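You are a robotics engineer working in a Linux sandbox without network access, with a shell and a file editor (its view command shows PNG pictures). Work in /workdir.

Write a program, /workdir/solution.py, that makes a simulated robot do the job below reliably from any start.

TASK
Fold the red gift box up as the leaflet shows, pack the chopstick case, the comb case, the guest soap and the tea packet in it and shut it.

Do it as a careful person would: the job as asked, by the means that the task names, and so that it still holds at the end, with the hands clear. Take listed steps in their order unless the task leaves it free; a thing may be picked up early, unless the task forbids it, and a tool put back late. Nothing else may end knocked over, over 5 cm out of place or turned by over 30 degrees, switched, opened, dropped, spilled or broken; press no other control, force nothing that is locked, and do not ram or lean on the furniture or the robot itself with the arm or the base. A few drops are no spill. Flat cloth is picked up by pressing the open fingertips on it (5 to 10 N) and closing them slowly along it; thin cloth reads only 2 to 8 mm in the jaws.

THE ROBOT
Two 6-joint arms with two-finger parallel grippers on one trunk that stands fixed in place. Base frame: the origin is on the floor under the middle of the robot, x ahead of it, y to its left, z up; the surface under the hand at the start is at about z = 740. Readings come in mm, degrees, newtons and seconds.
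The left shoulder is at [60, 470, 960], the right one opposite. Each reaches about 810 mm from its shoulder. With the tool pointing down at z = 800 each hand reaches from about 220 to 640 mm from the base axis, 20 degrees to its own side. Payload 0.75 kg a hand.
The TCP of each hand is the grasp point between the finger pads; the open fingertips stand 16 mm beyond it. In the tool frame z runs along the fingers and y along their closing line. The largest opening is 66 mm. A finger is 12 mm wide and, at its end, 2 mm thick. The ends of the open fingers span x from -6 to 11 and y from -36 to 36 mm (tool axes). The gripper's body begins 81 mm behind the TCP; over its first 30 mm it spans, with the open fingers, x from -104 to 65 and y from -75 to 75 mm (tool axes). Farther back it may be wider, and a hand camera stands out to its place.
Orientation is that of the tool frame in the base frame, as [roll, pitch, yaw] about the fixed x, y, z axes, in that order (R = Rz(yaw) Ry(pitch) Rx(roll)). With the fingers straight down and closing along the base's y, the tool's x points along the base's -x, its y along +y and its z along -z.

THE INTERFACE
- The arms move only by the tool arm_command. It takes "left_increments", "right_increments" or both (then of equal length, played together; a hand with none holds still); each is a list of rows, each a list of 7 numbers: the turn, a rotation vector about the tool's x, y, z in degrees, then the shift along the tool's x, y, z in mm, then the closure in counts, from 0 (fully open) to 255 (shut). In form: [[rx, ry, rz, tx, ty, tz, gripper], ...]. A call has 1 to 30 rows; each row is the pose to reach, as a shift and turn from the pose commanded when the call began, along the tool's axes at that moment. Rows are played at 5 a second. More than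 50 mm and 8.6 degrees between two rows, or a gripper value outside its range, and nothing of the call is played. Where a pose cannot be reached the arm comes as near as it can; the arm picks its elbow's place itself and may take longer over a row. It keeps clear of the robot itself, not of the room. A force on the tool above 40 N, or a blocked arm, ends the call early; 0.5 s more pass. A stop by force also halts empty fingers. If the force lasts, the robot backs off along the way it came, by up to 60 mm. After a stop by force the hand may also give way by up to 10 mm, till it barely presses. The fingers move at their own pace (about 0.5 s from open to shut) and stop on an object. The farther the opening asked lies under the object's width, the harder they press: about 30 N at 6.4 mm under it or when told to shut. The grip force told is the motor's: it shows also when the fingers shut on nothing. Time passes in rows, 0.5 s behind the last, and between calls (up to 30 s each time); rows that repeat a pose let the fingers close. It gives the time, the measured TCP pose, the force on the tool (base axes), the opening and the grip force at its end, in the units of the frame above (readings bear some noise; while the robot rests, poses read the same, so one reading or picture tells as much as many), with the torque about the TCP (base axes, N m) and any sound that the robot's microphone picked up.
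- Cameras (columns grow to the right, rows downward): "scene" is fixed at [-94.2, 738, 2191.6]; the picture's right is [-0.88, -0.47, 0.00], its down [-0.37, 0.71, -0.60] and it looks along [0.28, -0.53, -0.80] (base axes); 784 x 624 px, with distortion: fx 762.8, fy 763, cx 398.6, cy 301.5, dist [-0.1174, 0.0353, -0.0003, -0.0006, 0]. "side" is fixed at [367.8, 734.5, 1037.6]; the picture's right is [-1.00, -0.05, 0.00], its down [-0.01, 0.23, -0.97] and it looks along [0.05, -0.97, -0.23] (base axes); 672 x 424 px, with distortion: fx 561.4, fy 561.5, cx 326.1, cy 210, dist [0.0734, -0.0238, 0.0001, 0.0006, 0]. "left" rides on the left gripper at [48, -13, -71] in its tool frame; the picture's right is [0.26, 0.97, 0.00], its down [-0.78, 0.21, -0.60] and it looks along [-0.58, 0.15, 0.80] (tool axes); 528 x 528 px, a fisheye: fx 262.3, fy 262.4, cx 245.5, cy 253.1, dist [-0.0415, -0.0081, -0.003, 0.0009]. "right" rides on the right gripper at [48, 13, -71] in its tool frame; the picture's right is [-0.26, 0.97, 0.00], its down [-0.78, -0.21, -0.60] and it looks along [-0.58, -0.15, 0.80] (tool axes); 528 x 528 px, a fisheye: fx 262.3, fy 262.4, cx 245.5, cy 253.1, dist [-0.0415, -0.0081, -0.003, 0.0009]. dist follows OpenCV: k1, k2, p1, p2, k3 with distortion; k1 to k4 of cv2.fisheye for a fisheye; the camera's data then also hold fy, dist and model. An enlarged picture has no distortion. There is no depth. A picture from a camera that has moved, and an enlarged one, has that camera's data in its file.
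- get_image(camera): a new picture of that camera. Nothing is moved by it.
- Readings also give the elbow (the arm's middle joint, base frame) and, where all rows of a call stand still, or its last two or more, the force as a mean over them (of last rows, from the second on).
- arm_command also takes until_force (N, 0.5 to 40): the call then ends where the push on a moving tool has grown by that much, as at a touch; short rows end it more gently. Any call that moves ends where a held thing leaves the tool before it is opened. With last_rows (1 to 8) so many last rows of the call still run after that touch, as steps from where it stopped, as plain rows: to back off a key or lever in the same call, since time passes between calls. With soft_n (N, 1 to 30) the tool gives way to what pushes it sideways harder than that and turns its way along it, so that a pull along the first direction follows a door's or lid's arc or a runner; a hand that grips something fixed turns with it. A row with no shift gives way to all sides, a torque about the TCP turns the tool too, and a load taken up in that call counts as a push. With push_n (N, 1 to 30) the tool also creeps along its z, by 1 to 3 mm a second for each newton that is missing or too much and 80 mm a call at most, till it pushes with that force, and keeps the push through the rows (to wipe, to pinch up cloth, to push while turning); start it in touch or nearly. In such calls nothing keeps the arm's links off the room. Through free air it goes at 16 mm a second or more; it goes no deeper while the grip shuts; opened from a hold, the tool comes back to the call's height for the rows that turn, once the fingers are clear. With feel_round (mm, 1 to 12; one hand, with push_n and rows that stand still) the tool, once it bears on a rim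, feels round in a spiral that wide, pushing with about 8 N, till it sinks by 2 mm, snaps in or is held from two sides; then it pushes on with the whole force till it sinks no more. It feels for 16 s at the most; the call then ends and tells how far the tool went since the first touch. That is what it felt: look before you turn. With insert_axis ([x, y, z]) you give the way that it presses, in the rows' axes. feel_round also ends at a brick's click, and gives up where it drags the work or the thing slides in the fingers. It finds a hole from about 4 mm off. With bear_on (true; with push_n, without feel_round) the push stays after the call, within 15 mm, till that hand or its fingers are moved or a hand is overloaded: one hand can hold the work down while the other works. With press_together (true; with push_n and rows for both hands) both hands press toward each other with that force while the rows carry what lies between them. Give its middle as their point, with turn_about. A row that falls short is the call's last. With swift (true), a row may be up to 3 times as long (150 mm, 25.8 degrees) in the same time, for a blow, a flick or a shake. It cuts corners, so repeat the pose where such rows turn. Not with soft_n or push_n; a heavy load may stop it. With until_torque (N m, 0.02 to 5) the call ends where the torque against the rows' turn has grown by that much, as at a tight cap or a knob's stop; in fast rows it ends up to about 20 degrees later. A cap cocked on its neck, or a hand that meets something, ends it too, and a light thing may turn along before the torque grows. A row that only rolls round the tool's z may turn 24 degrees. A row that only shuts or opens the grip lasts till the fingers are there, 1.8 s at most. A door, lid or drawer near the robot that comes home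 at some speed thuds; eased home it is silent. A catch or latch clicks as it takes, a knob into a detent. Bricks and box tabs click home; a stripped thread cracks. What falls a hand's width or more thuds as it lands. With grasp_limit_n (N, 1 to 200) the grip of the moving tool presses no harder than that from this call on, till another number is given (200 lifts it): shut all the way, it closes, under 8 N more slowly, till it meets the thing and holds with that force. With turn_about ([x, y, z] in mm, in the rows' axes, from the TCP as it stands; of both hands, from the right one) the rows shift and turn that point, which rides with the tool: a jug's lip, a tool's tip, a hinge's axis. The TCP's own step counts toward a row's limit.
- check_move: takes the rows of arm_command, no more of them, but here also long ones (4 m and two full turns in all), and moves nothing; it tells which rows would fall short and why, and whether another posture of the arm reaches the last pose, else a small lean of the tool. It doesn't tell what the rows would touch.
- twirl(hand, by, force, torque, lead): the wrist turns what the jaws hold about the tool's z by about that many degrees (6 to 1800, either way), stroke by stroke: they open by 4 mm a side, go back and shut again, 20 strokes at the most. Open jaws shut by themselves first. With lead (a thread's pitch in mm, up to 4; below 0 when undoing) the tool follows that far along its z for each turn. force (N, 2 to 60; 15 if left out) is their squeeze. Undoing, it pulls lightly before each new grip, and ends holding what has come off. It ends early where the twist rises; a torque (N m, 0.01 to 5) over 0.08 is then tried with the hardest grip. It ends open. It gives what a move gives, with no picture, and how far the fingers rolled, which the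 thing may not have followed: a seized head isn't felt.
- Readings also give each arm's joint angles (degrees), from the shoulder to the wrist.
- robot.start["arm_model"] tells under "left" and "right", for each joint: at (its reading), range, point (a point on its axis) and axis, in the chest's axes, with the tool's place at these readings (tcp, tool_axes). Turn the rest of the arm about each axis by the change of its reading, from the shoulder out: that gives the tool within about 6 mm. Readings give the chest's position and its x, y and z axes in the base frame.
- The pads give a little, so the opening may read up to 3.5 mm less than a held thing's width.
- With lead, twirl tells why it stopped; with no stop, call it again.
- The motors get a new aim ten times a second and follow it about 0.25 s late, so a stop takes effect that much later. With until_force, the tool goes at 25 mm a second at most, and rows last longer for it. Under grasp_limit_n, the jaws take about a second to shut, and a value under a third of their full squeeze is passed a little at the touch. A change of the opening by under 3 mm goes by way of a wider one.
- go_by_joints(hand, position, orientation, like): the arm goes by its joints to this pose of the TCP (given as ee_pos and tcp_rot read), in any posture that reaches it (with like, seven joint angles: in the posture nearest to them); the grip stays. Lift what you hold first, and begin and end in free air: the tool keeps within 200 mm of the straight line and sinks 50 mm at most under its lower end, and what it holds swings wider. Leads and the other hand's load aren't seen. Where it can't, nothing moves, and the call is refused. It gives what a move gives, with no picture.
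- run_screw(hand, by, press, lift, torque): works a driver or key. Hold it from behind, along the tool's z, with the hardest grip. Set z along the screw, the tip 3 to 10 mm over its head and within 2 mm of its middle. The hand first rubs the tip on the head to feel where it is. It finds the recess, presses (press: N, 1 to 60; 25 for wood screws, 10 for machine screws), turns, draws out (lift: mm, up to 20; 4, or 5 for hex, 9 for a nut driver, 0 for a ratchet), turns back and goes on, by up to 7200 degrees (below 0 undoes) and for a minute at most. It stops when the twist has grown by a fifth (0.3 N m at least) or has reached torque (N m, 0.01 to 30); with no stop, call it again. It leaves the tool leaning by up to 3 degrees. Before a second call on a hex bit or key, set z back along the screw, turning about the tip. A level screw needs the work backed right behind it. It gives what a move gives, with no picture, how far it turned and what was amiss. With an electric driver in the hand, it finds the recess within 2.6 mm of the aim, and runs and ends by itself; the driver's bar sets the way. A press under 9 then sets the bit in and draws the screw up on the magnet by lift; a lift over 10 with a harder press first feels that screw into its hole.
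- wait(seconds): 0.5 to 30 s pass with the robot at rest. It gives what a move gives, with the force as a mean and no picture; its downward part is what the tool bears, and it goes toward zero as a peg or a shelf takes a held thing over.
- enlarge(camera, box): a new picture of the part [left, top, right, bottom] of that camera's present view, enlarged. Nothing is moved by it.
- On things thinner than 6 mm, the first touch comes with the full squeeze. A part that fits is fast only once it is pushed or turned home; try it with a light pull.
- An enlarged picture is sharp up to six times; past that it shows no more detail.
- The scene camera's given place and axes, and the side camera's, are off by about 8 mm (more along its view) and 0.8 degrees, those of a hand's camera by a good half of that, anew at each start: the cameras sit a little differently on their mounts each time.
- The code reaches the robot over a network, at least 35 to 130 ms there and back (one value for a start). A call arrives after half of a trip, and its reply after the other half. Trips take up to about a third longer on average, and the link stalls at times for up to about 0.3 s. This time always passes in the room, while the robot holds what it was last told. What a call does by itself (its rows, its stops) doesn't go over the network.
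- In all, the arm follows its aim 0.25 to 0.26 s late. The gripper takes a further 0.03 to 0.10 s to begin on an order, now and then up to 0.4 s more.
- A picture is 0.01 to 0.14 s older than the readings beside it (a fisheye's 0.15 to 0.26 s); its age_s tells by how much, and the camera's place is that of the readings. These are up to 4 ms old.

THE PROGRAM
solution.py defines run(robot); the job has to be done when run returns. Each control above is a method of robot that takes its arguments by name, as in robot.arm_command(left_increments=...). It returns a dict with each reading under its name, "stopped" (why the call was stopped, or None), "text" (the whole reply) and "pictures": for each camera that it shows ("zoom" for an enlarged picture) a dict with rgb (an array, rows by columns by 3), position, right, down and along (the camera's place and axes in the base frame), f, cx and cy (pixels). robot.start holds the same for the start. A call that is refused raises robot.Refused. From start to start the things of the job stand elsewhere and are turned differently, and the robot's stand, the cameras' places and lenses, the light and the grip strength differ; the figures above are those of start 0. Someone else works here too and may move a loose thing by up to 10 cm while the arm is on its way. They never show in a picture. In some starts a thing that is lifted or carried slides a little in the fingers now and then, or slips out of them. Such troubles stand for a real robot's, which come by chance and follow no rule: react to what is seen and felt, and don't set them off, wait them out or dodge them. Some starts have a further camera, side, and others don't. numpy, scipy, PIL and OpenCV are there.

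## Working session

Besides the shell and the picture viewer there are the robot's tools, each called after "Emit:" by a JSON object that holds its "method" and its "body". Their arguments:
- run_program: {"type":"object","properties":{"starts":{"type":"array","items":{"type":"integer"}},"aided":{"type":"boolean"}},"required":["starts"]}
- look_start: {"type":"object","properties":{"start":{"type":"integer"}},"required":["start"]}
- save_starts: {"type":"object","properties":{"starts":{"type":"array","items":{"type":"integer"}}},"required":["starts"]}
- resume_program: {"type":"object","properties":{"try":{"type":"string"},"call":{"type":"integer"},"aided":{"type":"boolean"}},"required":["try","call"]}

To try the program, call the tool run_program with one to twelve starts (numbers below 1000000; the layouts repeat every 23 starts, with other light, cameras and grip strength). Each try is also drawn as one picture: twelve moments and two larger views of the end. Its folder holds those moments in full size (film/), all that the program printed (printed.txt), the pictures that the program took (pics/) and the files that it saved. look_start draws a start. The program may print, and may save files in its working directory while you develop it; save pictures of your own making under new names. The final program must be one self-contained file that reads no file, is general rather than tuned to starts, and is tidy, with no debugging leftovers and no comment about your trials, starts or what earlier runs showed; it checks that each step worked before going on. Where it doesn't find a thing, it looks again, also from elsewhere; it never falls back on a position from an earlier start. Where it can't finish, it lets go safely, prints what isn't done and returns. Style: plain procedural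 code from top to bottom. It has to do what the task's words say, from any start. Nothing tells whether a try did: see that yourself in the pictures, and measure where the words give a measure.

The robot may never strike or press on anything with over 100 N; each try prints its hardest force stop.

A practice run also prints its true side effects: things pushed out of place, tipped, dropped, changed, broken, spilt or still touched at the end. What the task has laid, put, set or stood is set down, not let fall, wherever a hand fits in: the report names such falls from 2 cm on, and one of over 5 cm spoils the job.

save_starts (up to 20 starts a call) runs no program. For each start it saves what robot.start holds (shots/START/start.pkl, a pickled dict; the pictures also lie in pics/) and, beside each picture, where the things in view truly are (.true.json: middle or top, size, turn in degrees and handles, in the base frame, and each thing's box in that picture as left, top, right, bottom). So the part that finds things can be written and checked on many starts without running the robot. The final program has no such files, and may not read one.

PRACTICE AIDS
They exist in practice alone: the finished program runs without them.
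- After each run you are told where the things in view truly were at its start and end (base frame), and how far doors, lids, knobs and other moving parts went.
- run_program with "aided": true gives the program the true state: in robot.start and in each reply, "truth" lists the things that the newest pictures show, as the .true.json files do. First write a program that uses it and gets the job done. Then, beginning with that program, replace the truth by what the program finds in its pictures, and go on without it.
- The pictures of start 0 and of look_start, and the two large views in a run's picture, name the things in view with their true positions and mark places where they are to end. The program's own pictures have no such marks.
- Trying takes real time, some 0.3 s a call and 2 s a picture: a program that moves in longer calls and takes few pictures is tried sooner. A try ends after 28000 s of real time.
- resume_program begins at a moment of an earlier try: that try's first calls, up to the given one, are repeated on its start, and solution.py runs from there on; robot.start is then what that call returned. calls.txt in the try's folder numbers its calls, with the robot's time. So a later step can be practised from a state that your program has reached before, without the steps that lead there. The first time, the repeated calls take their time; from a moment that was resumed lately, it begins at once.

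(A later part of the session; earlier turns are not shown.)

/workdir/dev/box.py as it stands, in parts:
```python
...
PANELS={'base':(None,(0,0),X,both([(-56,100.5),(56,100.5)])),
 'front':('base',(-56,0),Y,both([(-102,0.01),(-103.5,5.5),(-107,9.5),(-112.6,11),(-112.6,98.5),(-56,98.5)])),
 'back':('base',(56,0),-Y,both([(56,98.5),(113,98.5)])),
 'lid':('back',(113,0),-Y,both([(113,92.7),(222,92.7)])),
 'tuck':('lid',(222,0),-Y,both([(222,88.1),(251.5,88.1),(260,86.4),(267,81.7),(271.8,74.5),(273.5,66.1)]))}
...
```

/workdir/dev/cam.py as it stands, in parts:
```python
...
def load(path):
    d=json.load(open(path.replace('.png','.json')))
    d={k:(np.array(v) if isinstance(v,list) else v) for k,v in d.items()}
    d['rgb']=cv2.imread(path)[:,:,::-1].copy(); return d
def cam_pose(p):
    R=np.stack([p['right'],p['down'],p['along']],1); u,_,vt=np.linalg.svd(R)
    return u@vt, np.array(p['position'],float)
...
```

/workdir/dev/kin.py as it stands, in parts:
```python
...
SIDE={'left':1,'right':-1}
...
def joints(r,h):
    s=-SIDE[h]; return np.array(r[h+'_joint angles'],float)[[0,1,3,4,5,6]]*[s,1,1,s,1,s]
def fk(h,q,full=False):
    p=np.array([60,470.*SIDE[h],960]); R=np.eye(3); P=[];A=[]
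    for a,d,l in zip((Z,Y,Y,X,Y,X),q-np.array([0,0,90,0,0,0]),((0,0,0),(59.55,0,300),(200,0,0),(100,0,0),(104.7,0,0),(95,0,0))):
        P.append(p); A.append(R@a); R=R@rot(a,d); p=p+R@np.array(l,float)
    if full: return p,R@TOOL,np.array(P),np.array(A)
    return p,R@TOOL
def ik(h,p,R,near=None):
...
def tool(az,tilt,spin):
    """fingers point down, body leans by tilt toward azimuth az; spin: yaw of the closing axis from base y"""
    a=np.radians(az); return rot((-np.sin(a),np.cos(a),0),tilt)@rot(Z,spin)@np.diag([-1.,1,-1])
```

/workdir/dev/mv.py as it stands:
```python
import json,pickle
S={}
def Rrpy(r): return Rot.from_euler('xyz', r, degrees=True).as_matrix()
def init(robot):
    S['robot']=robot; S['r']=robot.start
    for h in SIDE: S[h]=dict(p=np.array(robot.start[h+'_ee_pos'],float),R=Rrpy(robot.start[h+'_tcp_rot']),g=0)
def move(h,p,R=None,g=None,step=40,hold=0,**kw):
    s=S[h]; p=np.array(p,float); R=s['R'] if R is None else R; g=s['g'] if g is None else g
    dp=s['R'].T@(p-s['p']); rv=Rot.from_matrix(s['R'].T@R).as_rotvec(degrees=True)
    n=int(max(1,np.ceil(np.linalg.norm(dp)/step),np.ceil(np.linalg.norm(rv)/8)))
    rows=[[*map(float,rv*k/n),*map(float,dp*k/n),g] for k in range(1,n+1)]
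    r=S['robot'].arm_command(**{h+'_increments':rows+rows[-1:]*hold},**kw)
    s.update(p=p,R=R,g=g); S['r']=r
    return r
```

```bash
cd /workdir
cat dev/kin.py dev/mv.py > solution.py; cat >> solution.py <<'EOF'
def run(robot):
    init(robot); rng=np.random.default_rng(1); log=[]
    QC={}
    for h,p in (('left',[250,400,1000]),('right',[250,-480,1000])):
        R=tool(0,0,0)
        r=robot.go_by_joints(hand=h,position=p,orientation=[180,0,180]); print(r['text'][:300] if h=='left' else r['right_ee_pos'])
        QC[h]=ik(h,np.array(p,float),R)
    def jm(h,qs):
        p0,R0=fk(h,QC[h]); rows=[]
        for q in qs:
            p,R=fk(h,q); rows.append([*Rot.from_matrix(R0.T@R).as_rotvec(degrees=True).tolist(),*(R0.T@(p-p0)).tolist(),255])
        r=robot.arm_command(**{h+'_increments':rows}); QC[h]=qs[-1]
        q=ik(h,np.array(r[h+'_ee_pos']),Rrpy(r[h+'_tcp_rot']),qs[-1])
        log.append((h,qs[-1],q,joints(r,h),r['clock'],r[h+'_force'],r['stopped']))
    for h in SIDE:
      for tl in (tool(SIDE[h]*120,30,-SIDE[h]*30),tool(SIDE[h]*90,5,SIDE[h]*10)):
        q0=ik(h,np.array([340,SIDE[h]*20-30.,810]),tl)
        jm(h,[QC[h]+(q0-QC[h])*k/24 for k in range(1,25)])
        for k in range(3): jm(h,[q0])
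        sg=np.array([1,1,-1,1,1,1])
        for a in list(np.arange(0,3.1,.5))+[3,3]+list(np.arange(3,-.1,-.25))+[0,0]:
            jm(h,[q0+a*sg*[.6,1,1,1,1,1]])
        for k in range(10):
            q=q0+rng.uniform(-4,4,6); jm(h,[QC[h]+(q-QC[h])*k/6 for k in range(1,7)]); jm(h,[q,q])
      q0=ik(h,np.array([250,SIDE[h]*400.,1000]),tool(0,0,0))
      jm(h,[QC[h]+(q0-QC[h])*k/24 for k in range(1,25)])
    pickle.dump(log,open('log.pkl','wb'))
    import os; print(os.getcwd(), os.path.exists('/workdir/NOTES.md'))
EOF
```

```text
(no output)
```

Emit:
{"method": "run_program", "body": {"starts": [9]}}

```text
start 9: the program ran to its end; ended at 235 s after 196 calls; force stops 0; side effects: none; picture: runs/009_start9/film.png
truly, at the start (base frame, mm): red gift box middle [362.0, -110.0, 741.0], turned -92.0 degrees; chopstick case middle [322.0, 215.0, 748.0], turned -45.0 degrees; red gift box inside top [366.0, -110.0, 742.0], turned -92.0 degrees; comb case middle [309.0, -510.0, 748.0], turned -144.0 degrees; guest soap middle [538.0, 106.0, 749.0], turned 88.0 degrees; tea packet middle [552.0, -375.0, 749.0], turned 98.0 degrees; red gift box right inner wall middle [357.0, -300.0, 741.0], turned to 0.0 degrees (shut 90.0, open 0.0); red gift box right wall top middle [358.0, -270.0, 741.0], turned to 0.0 degrees (shut 90.0, open 0.0); red gift box left front ear middle [283.0, 15.0, 741.0], turned to -0.0 degrees (shut 90.0, open 0.0); red gift box right outer wall middle [359.0, -239.0, 741.0], turned to 0.0 degrees (shut 90.0, open 0.0); red gift box left outer wall middle [366.0, 20.0, 741.0], turned to 0.0 degrees (shut 90.0, open 0.0); red gift box left wall top middle [367.0, 51.0, 741.0], turned to 0.0 degrees (shut 90.0,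 open 0.0); red gift box right back ear middle [442.0, -235.0, 741.0], turned to 0.0 degrees (shut 90.0, open 0.0); red gift box left inner wall middle [367.0, 81.0, 741.0], turned to 0.0 degrees (shut 90.0, open 0.0); red gift box right front ear middle [276.0, -230.0, 741.0], turned to -0.0 degrees (shut 90.0, open 0.0); red gift box front wall middle [278.0, -107.0, 741.0], turned to 0.0 degrees (shut 90.0, open 0.0)
truly, at the end (base frame, mm): red gift box middle [362.0, -110.0, 741.0], turned -92.0 degrees; chopstick case middle [322.0, 215.0, 748.0], turned -45.0 degrees; red gift box inside top [366.0, -110.0, 742.0], turned -92.0 degrees; comb case middle [309.0, -510.0, 748.0], turned -144.0 degrees; guest soap middle [538.0, 106.0, 749.0], turned 88.0 degrees; tea packet middle [552.0, -375.0, 749.0], turned 98.0 degrees; knurled post middle [325.0, 345.0, 780.0], turned 90.0 degrees; knurled post middle [415.0, 345.0, 780.0], turned 90.0 degrees; numeral rail middle [300.0, 540.0, 758.0], turned -90.0 degrees; red gift box right inner wall middle [357.0, -300.0, 741.0], turned to 0.0 degrees (shut 90.0, open 0.0); red gift box right front ear middle [276.0, -230.0, 741.0], turned to -0.0 degrees (shut 90.0, open 0.0); red gift box right wall top middle [358.0, -270.0, 741.0], turned to 0.0 degrees (shut 90.0, open 0.0); red gift box right outer wall middle [359.0, -239.0, 741.0], turned to 0.0 degrees (shut 90.0, open 0.0); price stand base middle [425.0, 540.0, 751.0], turned -90.0 degrees; offer board middle [542.0, 360.0, 815.0], turned -90.0 degrees; red gift box right back ear middle [442.0, -235.0, 741.0], turned to 0.0 degrees (shut 90.0, open 0.0)
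truly, parts that move: red gift box right inner wall turns from 90 (shut) to 0 (open) degrees: 0 at the start, 0 to 0 on the way, 0 at the end; red gift box right wall top turns from 90 (shut) to 0 (open) degrees: 0 at the start, 0 to 0 on the way, 0 at the end; red gift box left front ear turns from 90 (shut) to 0 (open) degrees: -0 at the start, -0 to -0 on the way, -0 at the end; red gift box right outer wall turns from 90 (shut) to 0 (open) degrees: 0 at the start, 0 to 0 on the way, 0 at the end; red gift box left outer wall turns from 90 (shut) to 0 (open) degrees: 0 at the start, 0 to 0 on the way, 0 at the end; red gift box left wall top turns from 90 (shut) to 0 (open) degrees: 0 at the start, 0 to 0 on the way, 0 at the end; red gift box right back ear turns from 90 (shut) to 0 (open) degrees: 0 at the start, 0 to 0 on the way, 0 at the end; red gift box left inner wall turns from 90 (shut) to 0 (open) degrees: 0 at the start, 0 to 0 on the way, 0 at the end
clock: 2.4
left_ee_pos: [250.1, 399.1, 997.5]
left_tcp_rot: [179.7, -0.9, 179.9]
left_force: [6.4, -2.1, 1.9]
left_ft_torque: [0.03, 0.16, 0.02]
left_finger_gap: 66.2
left_gripper_force: 0.1
left_joint angles: [20.5, -28.1, 0.0, 128.7, 0.0, 80.3, 20.3]
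left_elbow: [-24.4, 500.3, 1254.2]
right_ee_pos
[249.9, -479.8, 998.5]
/workdir/runs/009_start9 True
```

```bash
cd /workdir; cat > dev/t4.py <<'EOF'
import pickle,numpy as np,sys,glob
np.set_printoptions(precision=2,suppress=True,linewidth=190)
log=pickle.load(open(sorted(glob.glob('/workdir/runs/*/log.pkl'))[-1],'rb'))
for i,(h,qc,q,qj,t,f,s) in enumerate(log[:48]): print(h[0],t,qc-log[0][1],qc-q,s or '')
for h in ('left','right'):
    L=[e for e in log if e[0]==h]
    for part in (L[28:48],L[76:96]):
        d=np.array([part[i][1]-(part[i-1][1] if i else part[i][1]) for i in range(2,20,2)]); e0=np.array([part[i][1]-part[i][2] for i in range(2,20,2)]); e1=np.array([part[i+1][1]-part[i+1][2] for i in range(2,20,2)])
        for e in (e0,e1):
            print(h,'up',np.array([e[d[:,j]>1.5,j].mean() for j in range(6)]),'down',np.array([e[d[:,j]<-1.5,j].mean() for j in range(6)]),'sd',np.array([e[d[:,j]>1.5,j].std() for j in range(6)]))
EOF
python3 dev/t4.py
```

```text
l 9.4 [0. 0. 0. 0. 0. 0.] [ 0.22 -0.48 -0.66 -0.24 -0.33  0.12] 
l 10.2 [0. 0. 0. 0. 0. 0.] [ 0.23 -0.51 -0.59  0.09 -0.35  0.02] 
l 11.0 [0. 0. 0. 0. 0. 0.] [ 0.24 -0.5  -0.58  0.07 -0.37  0.06] 
l 11.8 [0. 0. 0. 0. 0. 0.] [ 0.24 -0.52 -0.51  0.06 -0.42  0.06] 
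l 12.6 [0. 0. 0. 0. 0. 0.] [ 0.25 -0.53 -0.54 -0.07 -0.3   0.17] 
l 13.4 [ 0.3  0.5 -0.5  0.5  0.5  0.5] [ 0.21 -0.49 -0.58  0.18  0.01  0.43] 
l 14.2 [ 0.6  1.  -1.   1.   1.   1. ] [ 0.21 -0.45 -0.84 -0.12  0.29  0.32] 
l 15.0 [ 0.9  1.5 -1.5  1.5  1.5  1.5] [ 0.08 -0.45 -0.76  0.39  0.03 -0.38] 
l 16.0 [ 1.2  2.  -2.   2.   2.   2. ] [ 0.06 -0.61 -0.54  0.6  -0.14 -0.46] 
l 16.9 [ 1.5  2.5 -2.5  2.5  2.5  2.5] [ 0.24 -0.45 -0.93 -0.34  0.11  0.53] 
l 17.7 [ 1.8  3.  -3.   3.   3.   3. ] [-0.04 -0.44 -0.8   0.55 -0.06 -0.6 ] 
l 18.5 [ 1.8  3.  -3.   3.   3.   3. ] [-0.06 -0.49 -0.65  0.68 -0.25 -0.71] 
l 19.2 [ 1.8  3.  -3.   3.   3.   3. ] [-0.04 -0.48 -0.69  0.56 -0.13 -0.61] 
l 20.0 [ 1.8  3.  -3.   3.   3.   3. ] [-0.05 -0.49 -0.65  0.57 -0.16 -0.62] 
l 20.8 [ 1.65  2.75 -2.75  2.75  2.75  2.75] [-0.17 -0.69 -0.47  0.2  -0.25  0.07] 
l 21.6 [ 1.5  2.5 -2.5  2.5  2.5  2.5] [-0.11 -0.99 -0.1  -0.04 -0.52 -0.  ] 
l 22.4 [ 1.35  2.25 -2.25  2.25  2.25  2.25] [-0.08 -1.24 -0.08 -0.28 -0.02  0.01] 
l 23.2 [ 1.2  2.  -2.   2.   2.   2. ] [-0.13 -1.44  0.02  0.13 -0.09 -0.08] 
l 24.0 [ 1.05  1.75 -1.75  1.75  1.75  1.75] [-0.17 -1.71 -0.21  0.07  0.16 -0.21] 
l 24.8 [ 0.9  1.5 -1.5  1.5  1.5  1.5] [-0.18 -1.92 -0.03 -0.   -0.2  -0.36] 
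l 25.6 [ 0.75  1.25 -1.25  1.25  1.25  1.25] [-0.02 -2.06 -0.17 -0.52  0.06  0.72] 
l 26.4 [ 0.6  1.  -1.   1.   1.   1. ] [-0.13 -2.   -0.17 -0.13 -0.03  0.26] 
l 27.2 [ 0.45  0.75 -0.75  0.75  0.75  0.75] [-0.22 -1.99 -0.14 -0.12 -0.17  0.09] 
l 28.0 [ 0.3  0.5 -0.5  0.5  0.5  0.5] [-0.17 -2.17  0.03 -0.04 -0.14 -0.13] 
l 28.8 [ 0.15  0.25 -0.25  0.25  0.25  0.25] [-0.28 -2.14  0.09  0.11 -0.29 -0.36] 
l 29.6 [0. 0. 0. 0. 0. 0.] [-0.33 -2.07  0.02  0.05 -0.25 -0.37] 
l 30.4 [0. 0. 0. 0. 0. 0.] [-0.3  -2.03 -0.01  0.14 -0.26 -0.51] 
l 31.2 [0. 0. 0. 0. 0. 0.] [-0.29 -2.   -0.05  0.14 -0.25 -0.5 ] 
l 33.0 [ 0.09  3.6  -2.85  3.59 -1.51 -0.61] [-0.16 -0.17 -1.25  0.4   0.03 -0.25] 
l 34.0 [ 0.09  3.6  -2.85  3.59 -1.51 -0.61] [-0.16 -0.21 -1.15  0.41 -0.04 -0.26] 
l 35.9 [ 2.62 -0.73  0.4  -3.78  2.03  0.31] [ 0.29 -1.94 -0.21 -0.78  0.33  0.42] 
l 36.9 [ 2.62 -0.73  0.4  -3.78  2.03  0.31] [ 0.29 -1.9  -0.3  -0.67  0.35  0.53] 
l 38.7 [-1.36  2.31 -1.57 -0.37 -2.93 -0.78] [-0.16 -0.33 -0.91  0.37 -0.28 -0.39] 
l 39.7 [-1.36  2.31 -1.57 -0.37 -2.93 -0.78] [-0.15 -0.38 -0.78  0.21 -0.2  -0.37] 
l 41.5 [-2.37 -1.9   2.   -1.76 -0.12  3.85] [-0.19 -1.98 -0.15  0.65  0.25 -0.69] 
l 42.5 [-2.37 -1.9   2.   -1.76 -0.12  3.85] [-0.2  -1.93 -0.18  0.9   0.18 -0.81] 
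l 44.4 [ 3.69  1.8   0.33 -1.78 -2.71  3.76] [ 0.17 -0.64 -0.37 -0.28 -0.6   0.37] 
l 45.4 [ 3.69  1.8   0.33 -1.78 -2.71  3.76] [ 0.14 -0.7  -0.29  0.31 -0.54 -0.21] 
l 47.2 [ 0.13 -3.07  0.99  2.21  0.9   3.34] [-0.18 -2.12  0.11  0.31  0.15 -0.2 ] 
l 48.2 [ 0.13 -3.07  0.99  2.21  0.9   3.34] [-0.16 -2.09  0.1   0.04  0.08  0.08] 
l 50.0 [-3.68  0.23 -0.33 -3.5   1.13  2.82] [-0.22 -0.37 -1.03  0.16  0.19 -0.36] 
l 51.0 [-3.68  0.23 -0.33 -3.5   1.13  2.82] [-0.2  -0.41 -0.96  0.25  0.22 -0.33] 
l 52.8 [ 0.74 -1.92  2.72  0.08  0.09  2.02] [ 0.16 -2.05  0.18 -0.05 -0.34  0.42] 
l 53.8 [ 0.74 -1.92  2.72  0.08  0.09  2.02] [ 0.14 -2.03  0.14  0.09 -0.32  0.18] 
l 55.7 [-2.82  2.56  1.47  2.3  -2.47  2.42] [-0.14 -0.37 -0.68  0.17 -0.37 -0.05] 
l 56.7 [-2.82  2.56  1.47  2.3  -2.47  2.42] [-0.13 -0.42 -0.63  0.71 -0.28 -0.55] 
l 58.5 [-2.47 -3.35  2.84  2.89  3.01 -0.22] [ 0.12 -1.89 -0.13  0.26  0.33 -0.38] 
l 59.5 [-2.47 -3.35  2.84  2.89  3.01 -0.22] [ 0.12 -1.85 -0.19  0.26  0.36 -0.38] 
left up [ 0.2  -0.43 -0.06  0.2   0.26 -0.69] down [-0.18 -2.   -0.64 -0.31 -0.42 -0.38] sd [0.06 0.12 0.17 0.16 0.08 0.  ]
left up [ 0.19 -0.48 -0.11  0.26  0.24 -0.81] down [-0.16 -1.96 -0.53 -0.21 -0.34 -0.38] sd [0.07 0.13 0.19 0.26 0.12 0.  ]
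left up [ 0.1  -0.33  0.21  0.19  0.29  0.31] down [-0.13 -2.26 -0.93 -0.17 -0.11 -0.18] sd [0.   0.05 0.   0.2  0.18 0.11]
left up [ 0.08 -0.35  0.17  0.18  0.32  0.29] down [-0.13 -2.23 -0.82 -0.09 -0.19 -0.18] sd [0.01 0.06 0.   0.21 0.18 0.11]
right up [ 0.11 -0.27  0.26 -0.28 -0.14  0.03] down [-0.09 -1.94 -0.64  0.24 -0.28  0.21] sd [0.14 0.06 0.3  0.54 0.17 0.91]
right up [ 0.15 -0.29  0.2  -0.47 -0.19  0.2 ] down [-0.1  -1.88 -0.62  0.27 -0.35  0.21] sd [0.17 0.04 0.25 0.61 0.18 1.26]
right up [ 0.05 -0.43  0.11  0.35  0.14  0.04] down [-0.02 -2.18 -0.83 -0.03 -0.22 -0.16] sd [0.13 0.15 0.26 0.   0.17 0.2 ]
right up [ 0.05 -0.48  0.01  0.33  0.07 -0.01] down [-0.03 -2.14 -0.82 -0.06 -0.19 -0.16] sd [0.12 0.18 0.25 0.02 0.18 0.19]
```

```bash
cd /workdir/dev
python3 - <<'EOF'
from box import *
import pickle
rows=[]
for run in ('008_start9','008_start5'):
    log=pickle.load(open(f'../runs/{run}/log.pkl','rb')); ims=[]
    for h in SIDE:
        for par in (0,1):
            L=[e[1]['rgb'] for e in log[1:] if e[0]==h][par::2]
            M=np.mean(L,0)
            ims.append((255*(M[130:310,110:380]/255)**0.6).astype(np.uint8))
    rows.append(np.hstack([cv2.resize(i,None,fx=2,fy=2,interpolation=cv2.INTER_CUBIC) for i in ims]))
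cv2.imwrite('../pics/v.png',np.vstack(rows)[:,:,::-1])
EOF
```

```text
(no output)
```

View /workdir/pics/v.png

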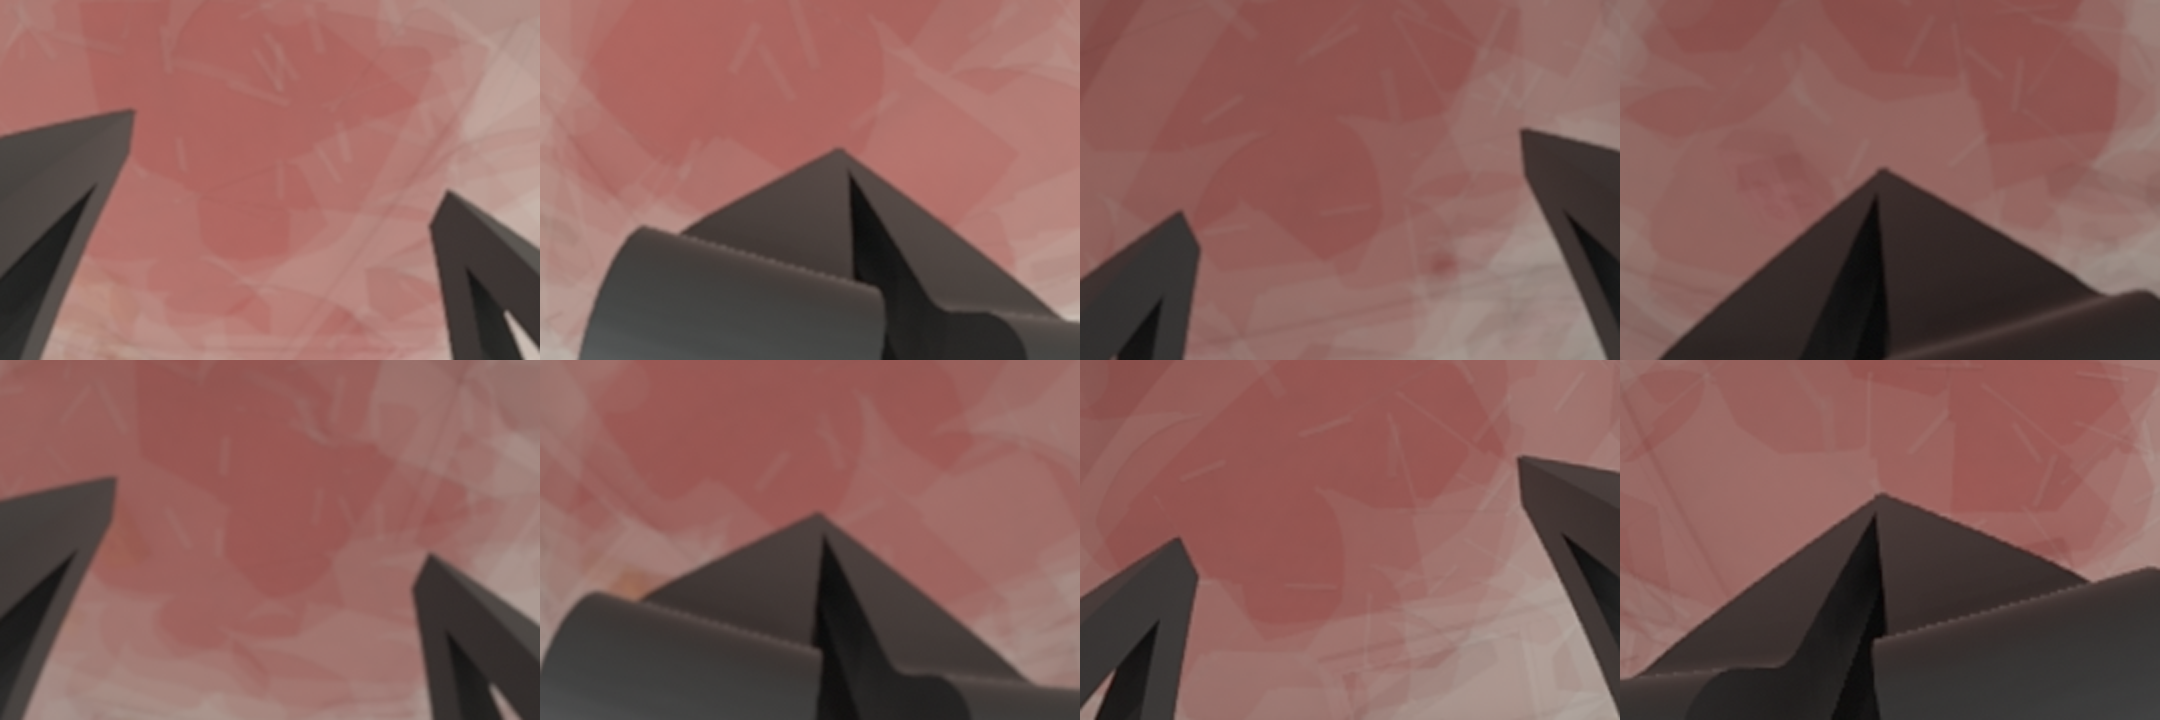

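```bash
cd /workdir/dev; cat >> cam.py <<'EOF'
def rays(p,q):
    """unit rays in the camera's axes through pixels q"""
    q=np.asarray(q,float); d=np.stack([(q[...,0]-p['cx'])/p['f'],(q[...,1]-p['cy'])/p.get('fy',p['f'])],-1); m=p.get('model')
    r=np.linalg.norm(d,axis=-1,keepdims=True)+1e-9; t=r.copy()
    if m=='fisheye':
        k=p['dist']
        for _ in range(12): t=r/(1+t**2*(k[0]+t**2*(k[1]+t**2*(k[2]+t**2*k[3]))))
        return np.concatenate([d/r*np.sin(t),np.cos(t)],-1)
    if m=='radial':
        k=p['dist']
        for _ in range(12): t=r/(1+t**2*(k[0]+t**2*(k[1]+t**2*k[4])))
    v=np.concatenate([d/r*t,np.ones_like(r)],-1)
    return v/np.linalg.norm(v,axis=-1,keepdims=True)
EOF
python3 - <<'EOF'
from t2 import *
PX={('008_start9','left'):[(134,110),(129,155),(447,190),(430,227),(840-540,148)],('008_start9','right'):[(1182-1080,211),(1200-1080,249),(1522-1080,129),(1526-1080,176),(1884-1620,168)],
('008_start5','left'):[(116,477-360),(111,521-360),(430,553-360),(413,590-360),(818-540,512-360)],('008_start5','right'):[(1180-1080,537-360),(1198-1080,575-360),(1518-1080,457-360),(1523-1080,504-360),(1882-1620,493-360)]}
CAM={('008_start9','left'):[3.42,-3.97,-5.41,-0.31,-0.36,0.61],('008_start9','right'):[2.81,0.51,2.01,0,0.08,0],('008_start5','left'):[4.72,-0.43,-6.37,0.12,0.09,-0.13],('008_start5','right'):[-1.72,-0.31,-0.31,0.23,-0.37,-0.14]}
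for (run,h),px in PX.items():
    out=[o for o in pickle.load(open(f'fit_{run}.pkl','rb')) if o[0]==h]
    Rm=Rot.from_matrix([Rrpy(d['r'][h+'_tcp_rot']).T@cam_pose(pic)[0] for _,pic,d,f in out]).mean().as_matrix()
    tm=np.mean([Rrpy(d['r'][h+'_tcp_rot']).T@(cam_pose(pic)[1]-d['r'][h+'_ee_pos']) for _,pic,d,f in out],0)
    print(h,Rm.round(4).tolist(),tm)
    x=np.array(CAM[run,h]); Rm=Rot.from_rotvec(x[3:],degrees=True).as_matrix()@Rm; tm=tm+x[:3]
    d=rays(out[0][1],np.array(px)/2-0.25+[110,130])@Rm.T
    for a,b in ((0,2),(1,3)):
        # same x,z ; 66.5 apart in y
        A=np.array([[d[a,0],-d[b,0]],[d[a,2],-d[b,2]],[-d[a,1],d[b,1]]]); s=np.linalg.lstsq(A,[0,0,66.5],rcond=None)[0]
        print('   ',tm+s[0]*d[a],tm+s[1]*d[b])
    print('    closed at z=16',tm+d[4]*(16-tm[2])/d[4,2])
EOF
```

```text
left [[0.2557, -0.7757, -0.577], [0.9668, 0.2054, 0.1522], [0.0005, -0.5968, 0.8024]] [ 47.31 -12.51 -70.89]
    [  8.45 -32.95  16.62] [ 7.03 33.51 15.97]
    [ -1.67 -32.75  16.63] [-2.88 33.72 15.94]
    closed at z=16 [ 8.01  0.39 16.  ]
right [[-0.2565, -0.7758, -0.5765], [0.9665, -0.2056, -0.1533], [0.0004, -0.5965, 0.8026]] [ 48.16  13.17 -70.12]
    [  7.95 -32.38  15.73] [ 8.41 34.11 15.96]
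    [ -1.6  -32.61  15.65] [-1.44 33.89 15.74]
    closed at z=16 [ 8.21  0.87 16.  ]
left [[0.2569, -0.7755, -0.5767], [0.9664, 0.2059, 0.1536], [-0.0003, -0.5968, 0.8024]] [ 47.29 -12.82 -70.85]
    [  8.04 -33.16  15.84] [ 7.92 33.34 15.79]
    [ -1.93 -32.99  15.69] [-1.92 33.51 15.7 ]
    closed at z=16 [ 8.06 -0.26 16.  ]
right [[-0.2548, -0.7758, -0.5772], [0.967, -0.2046, -0.1518], [-0.0003, -0.5968, 0.8024]] [ 48.    13.05 -70.14]
    [  7.8  -32.61  16.88] [ 7.91 33.89 16.92]
    [ -1.66 -32.7   16.97] [-1.92 33.8  16.83]
    closed at z=16 [ 8.42  0.92 16.  ]
```

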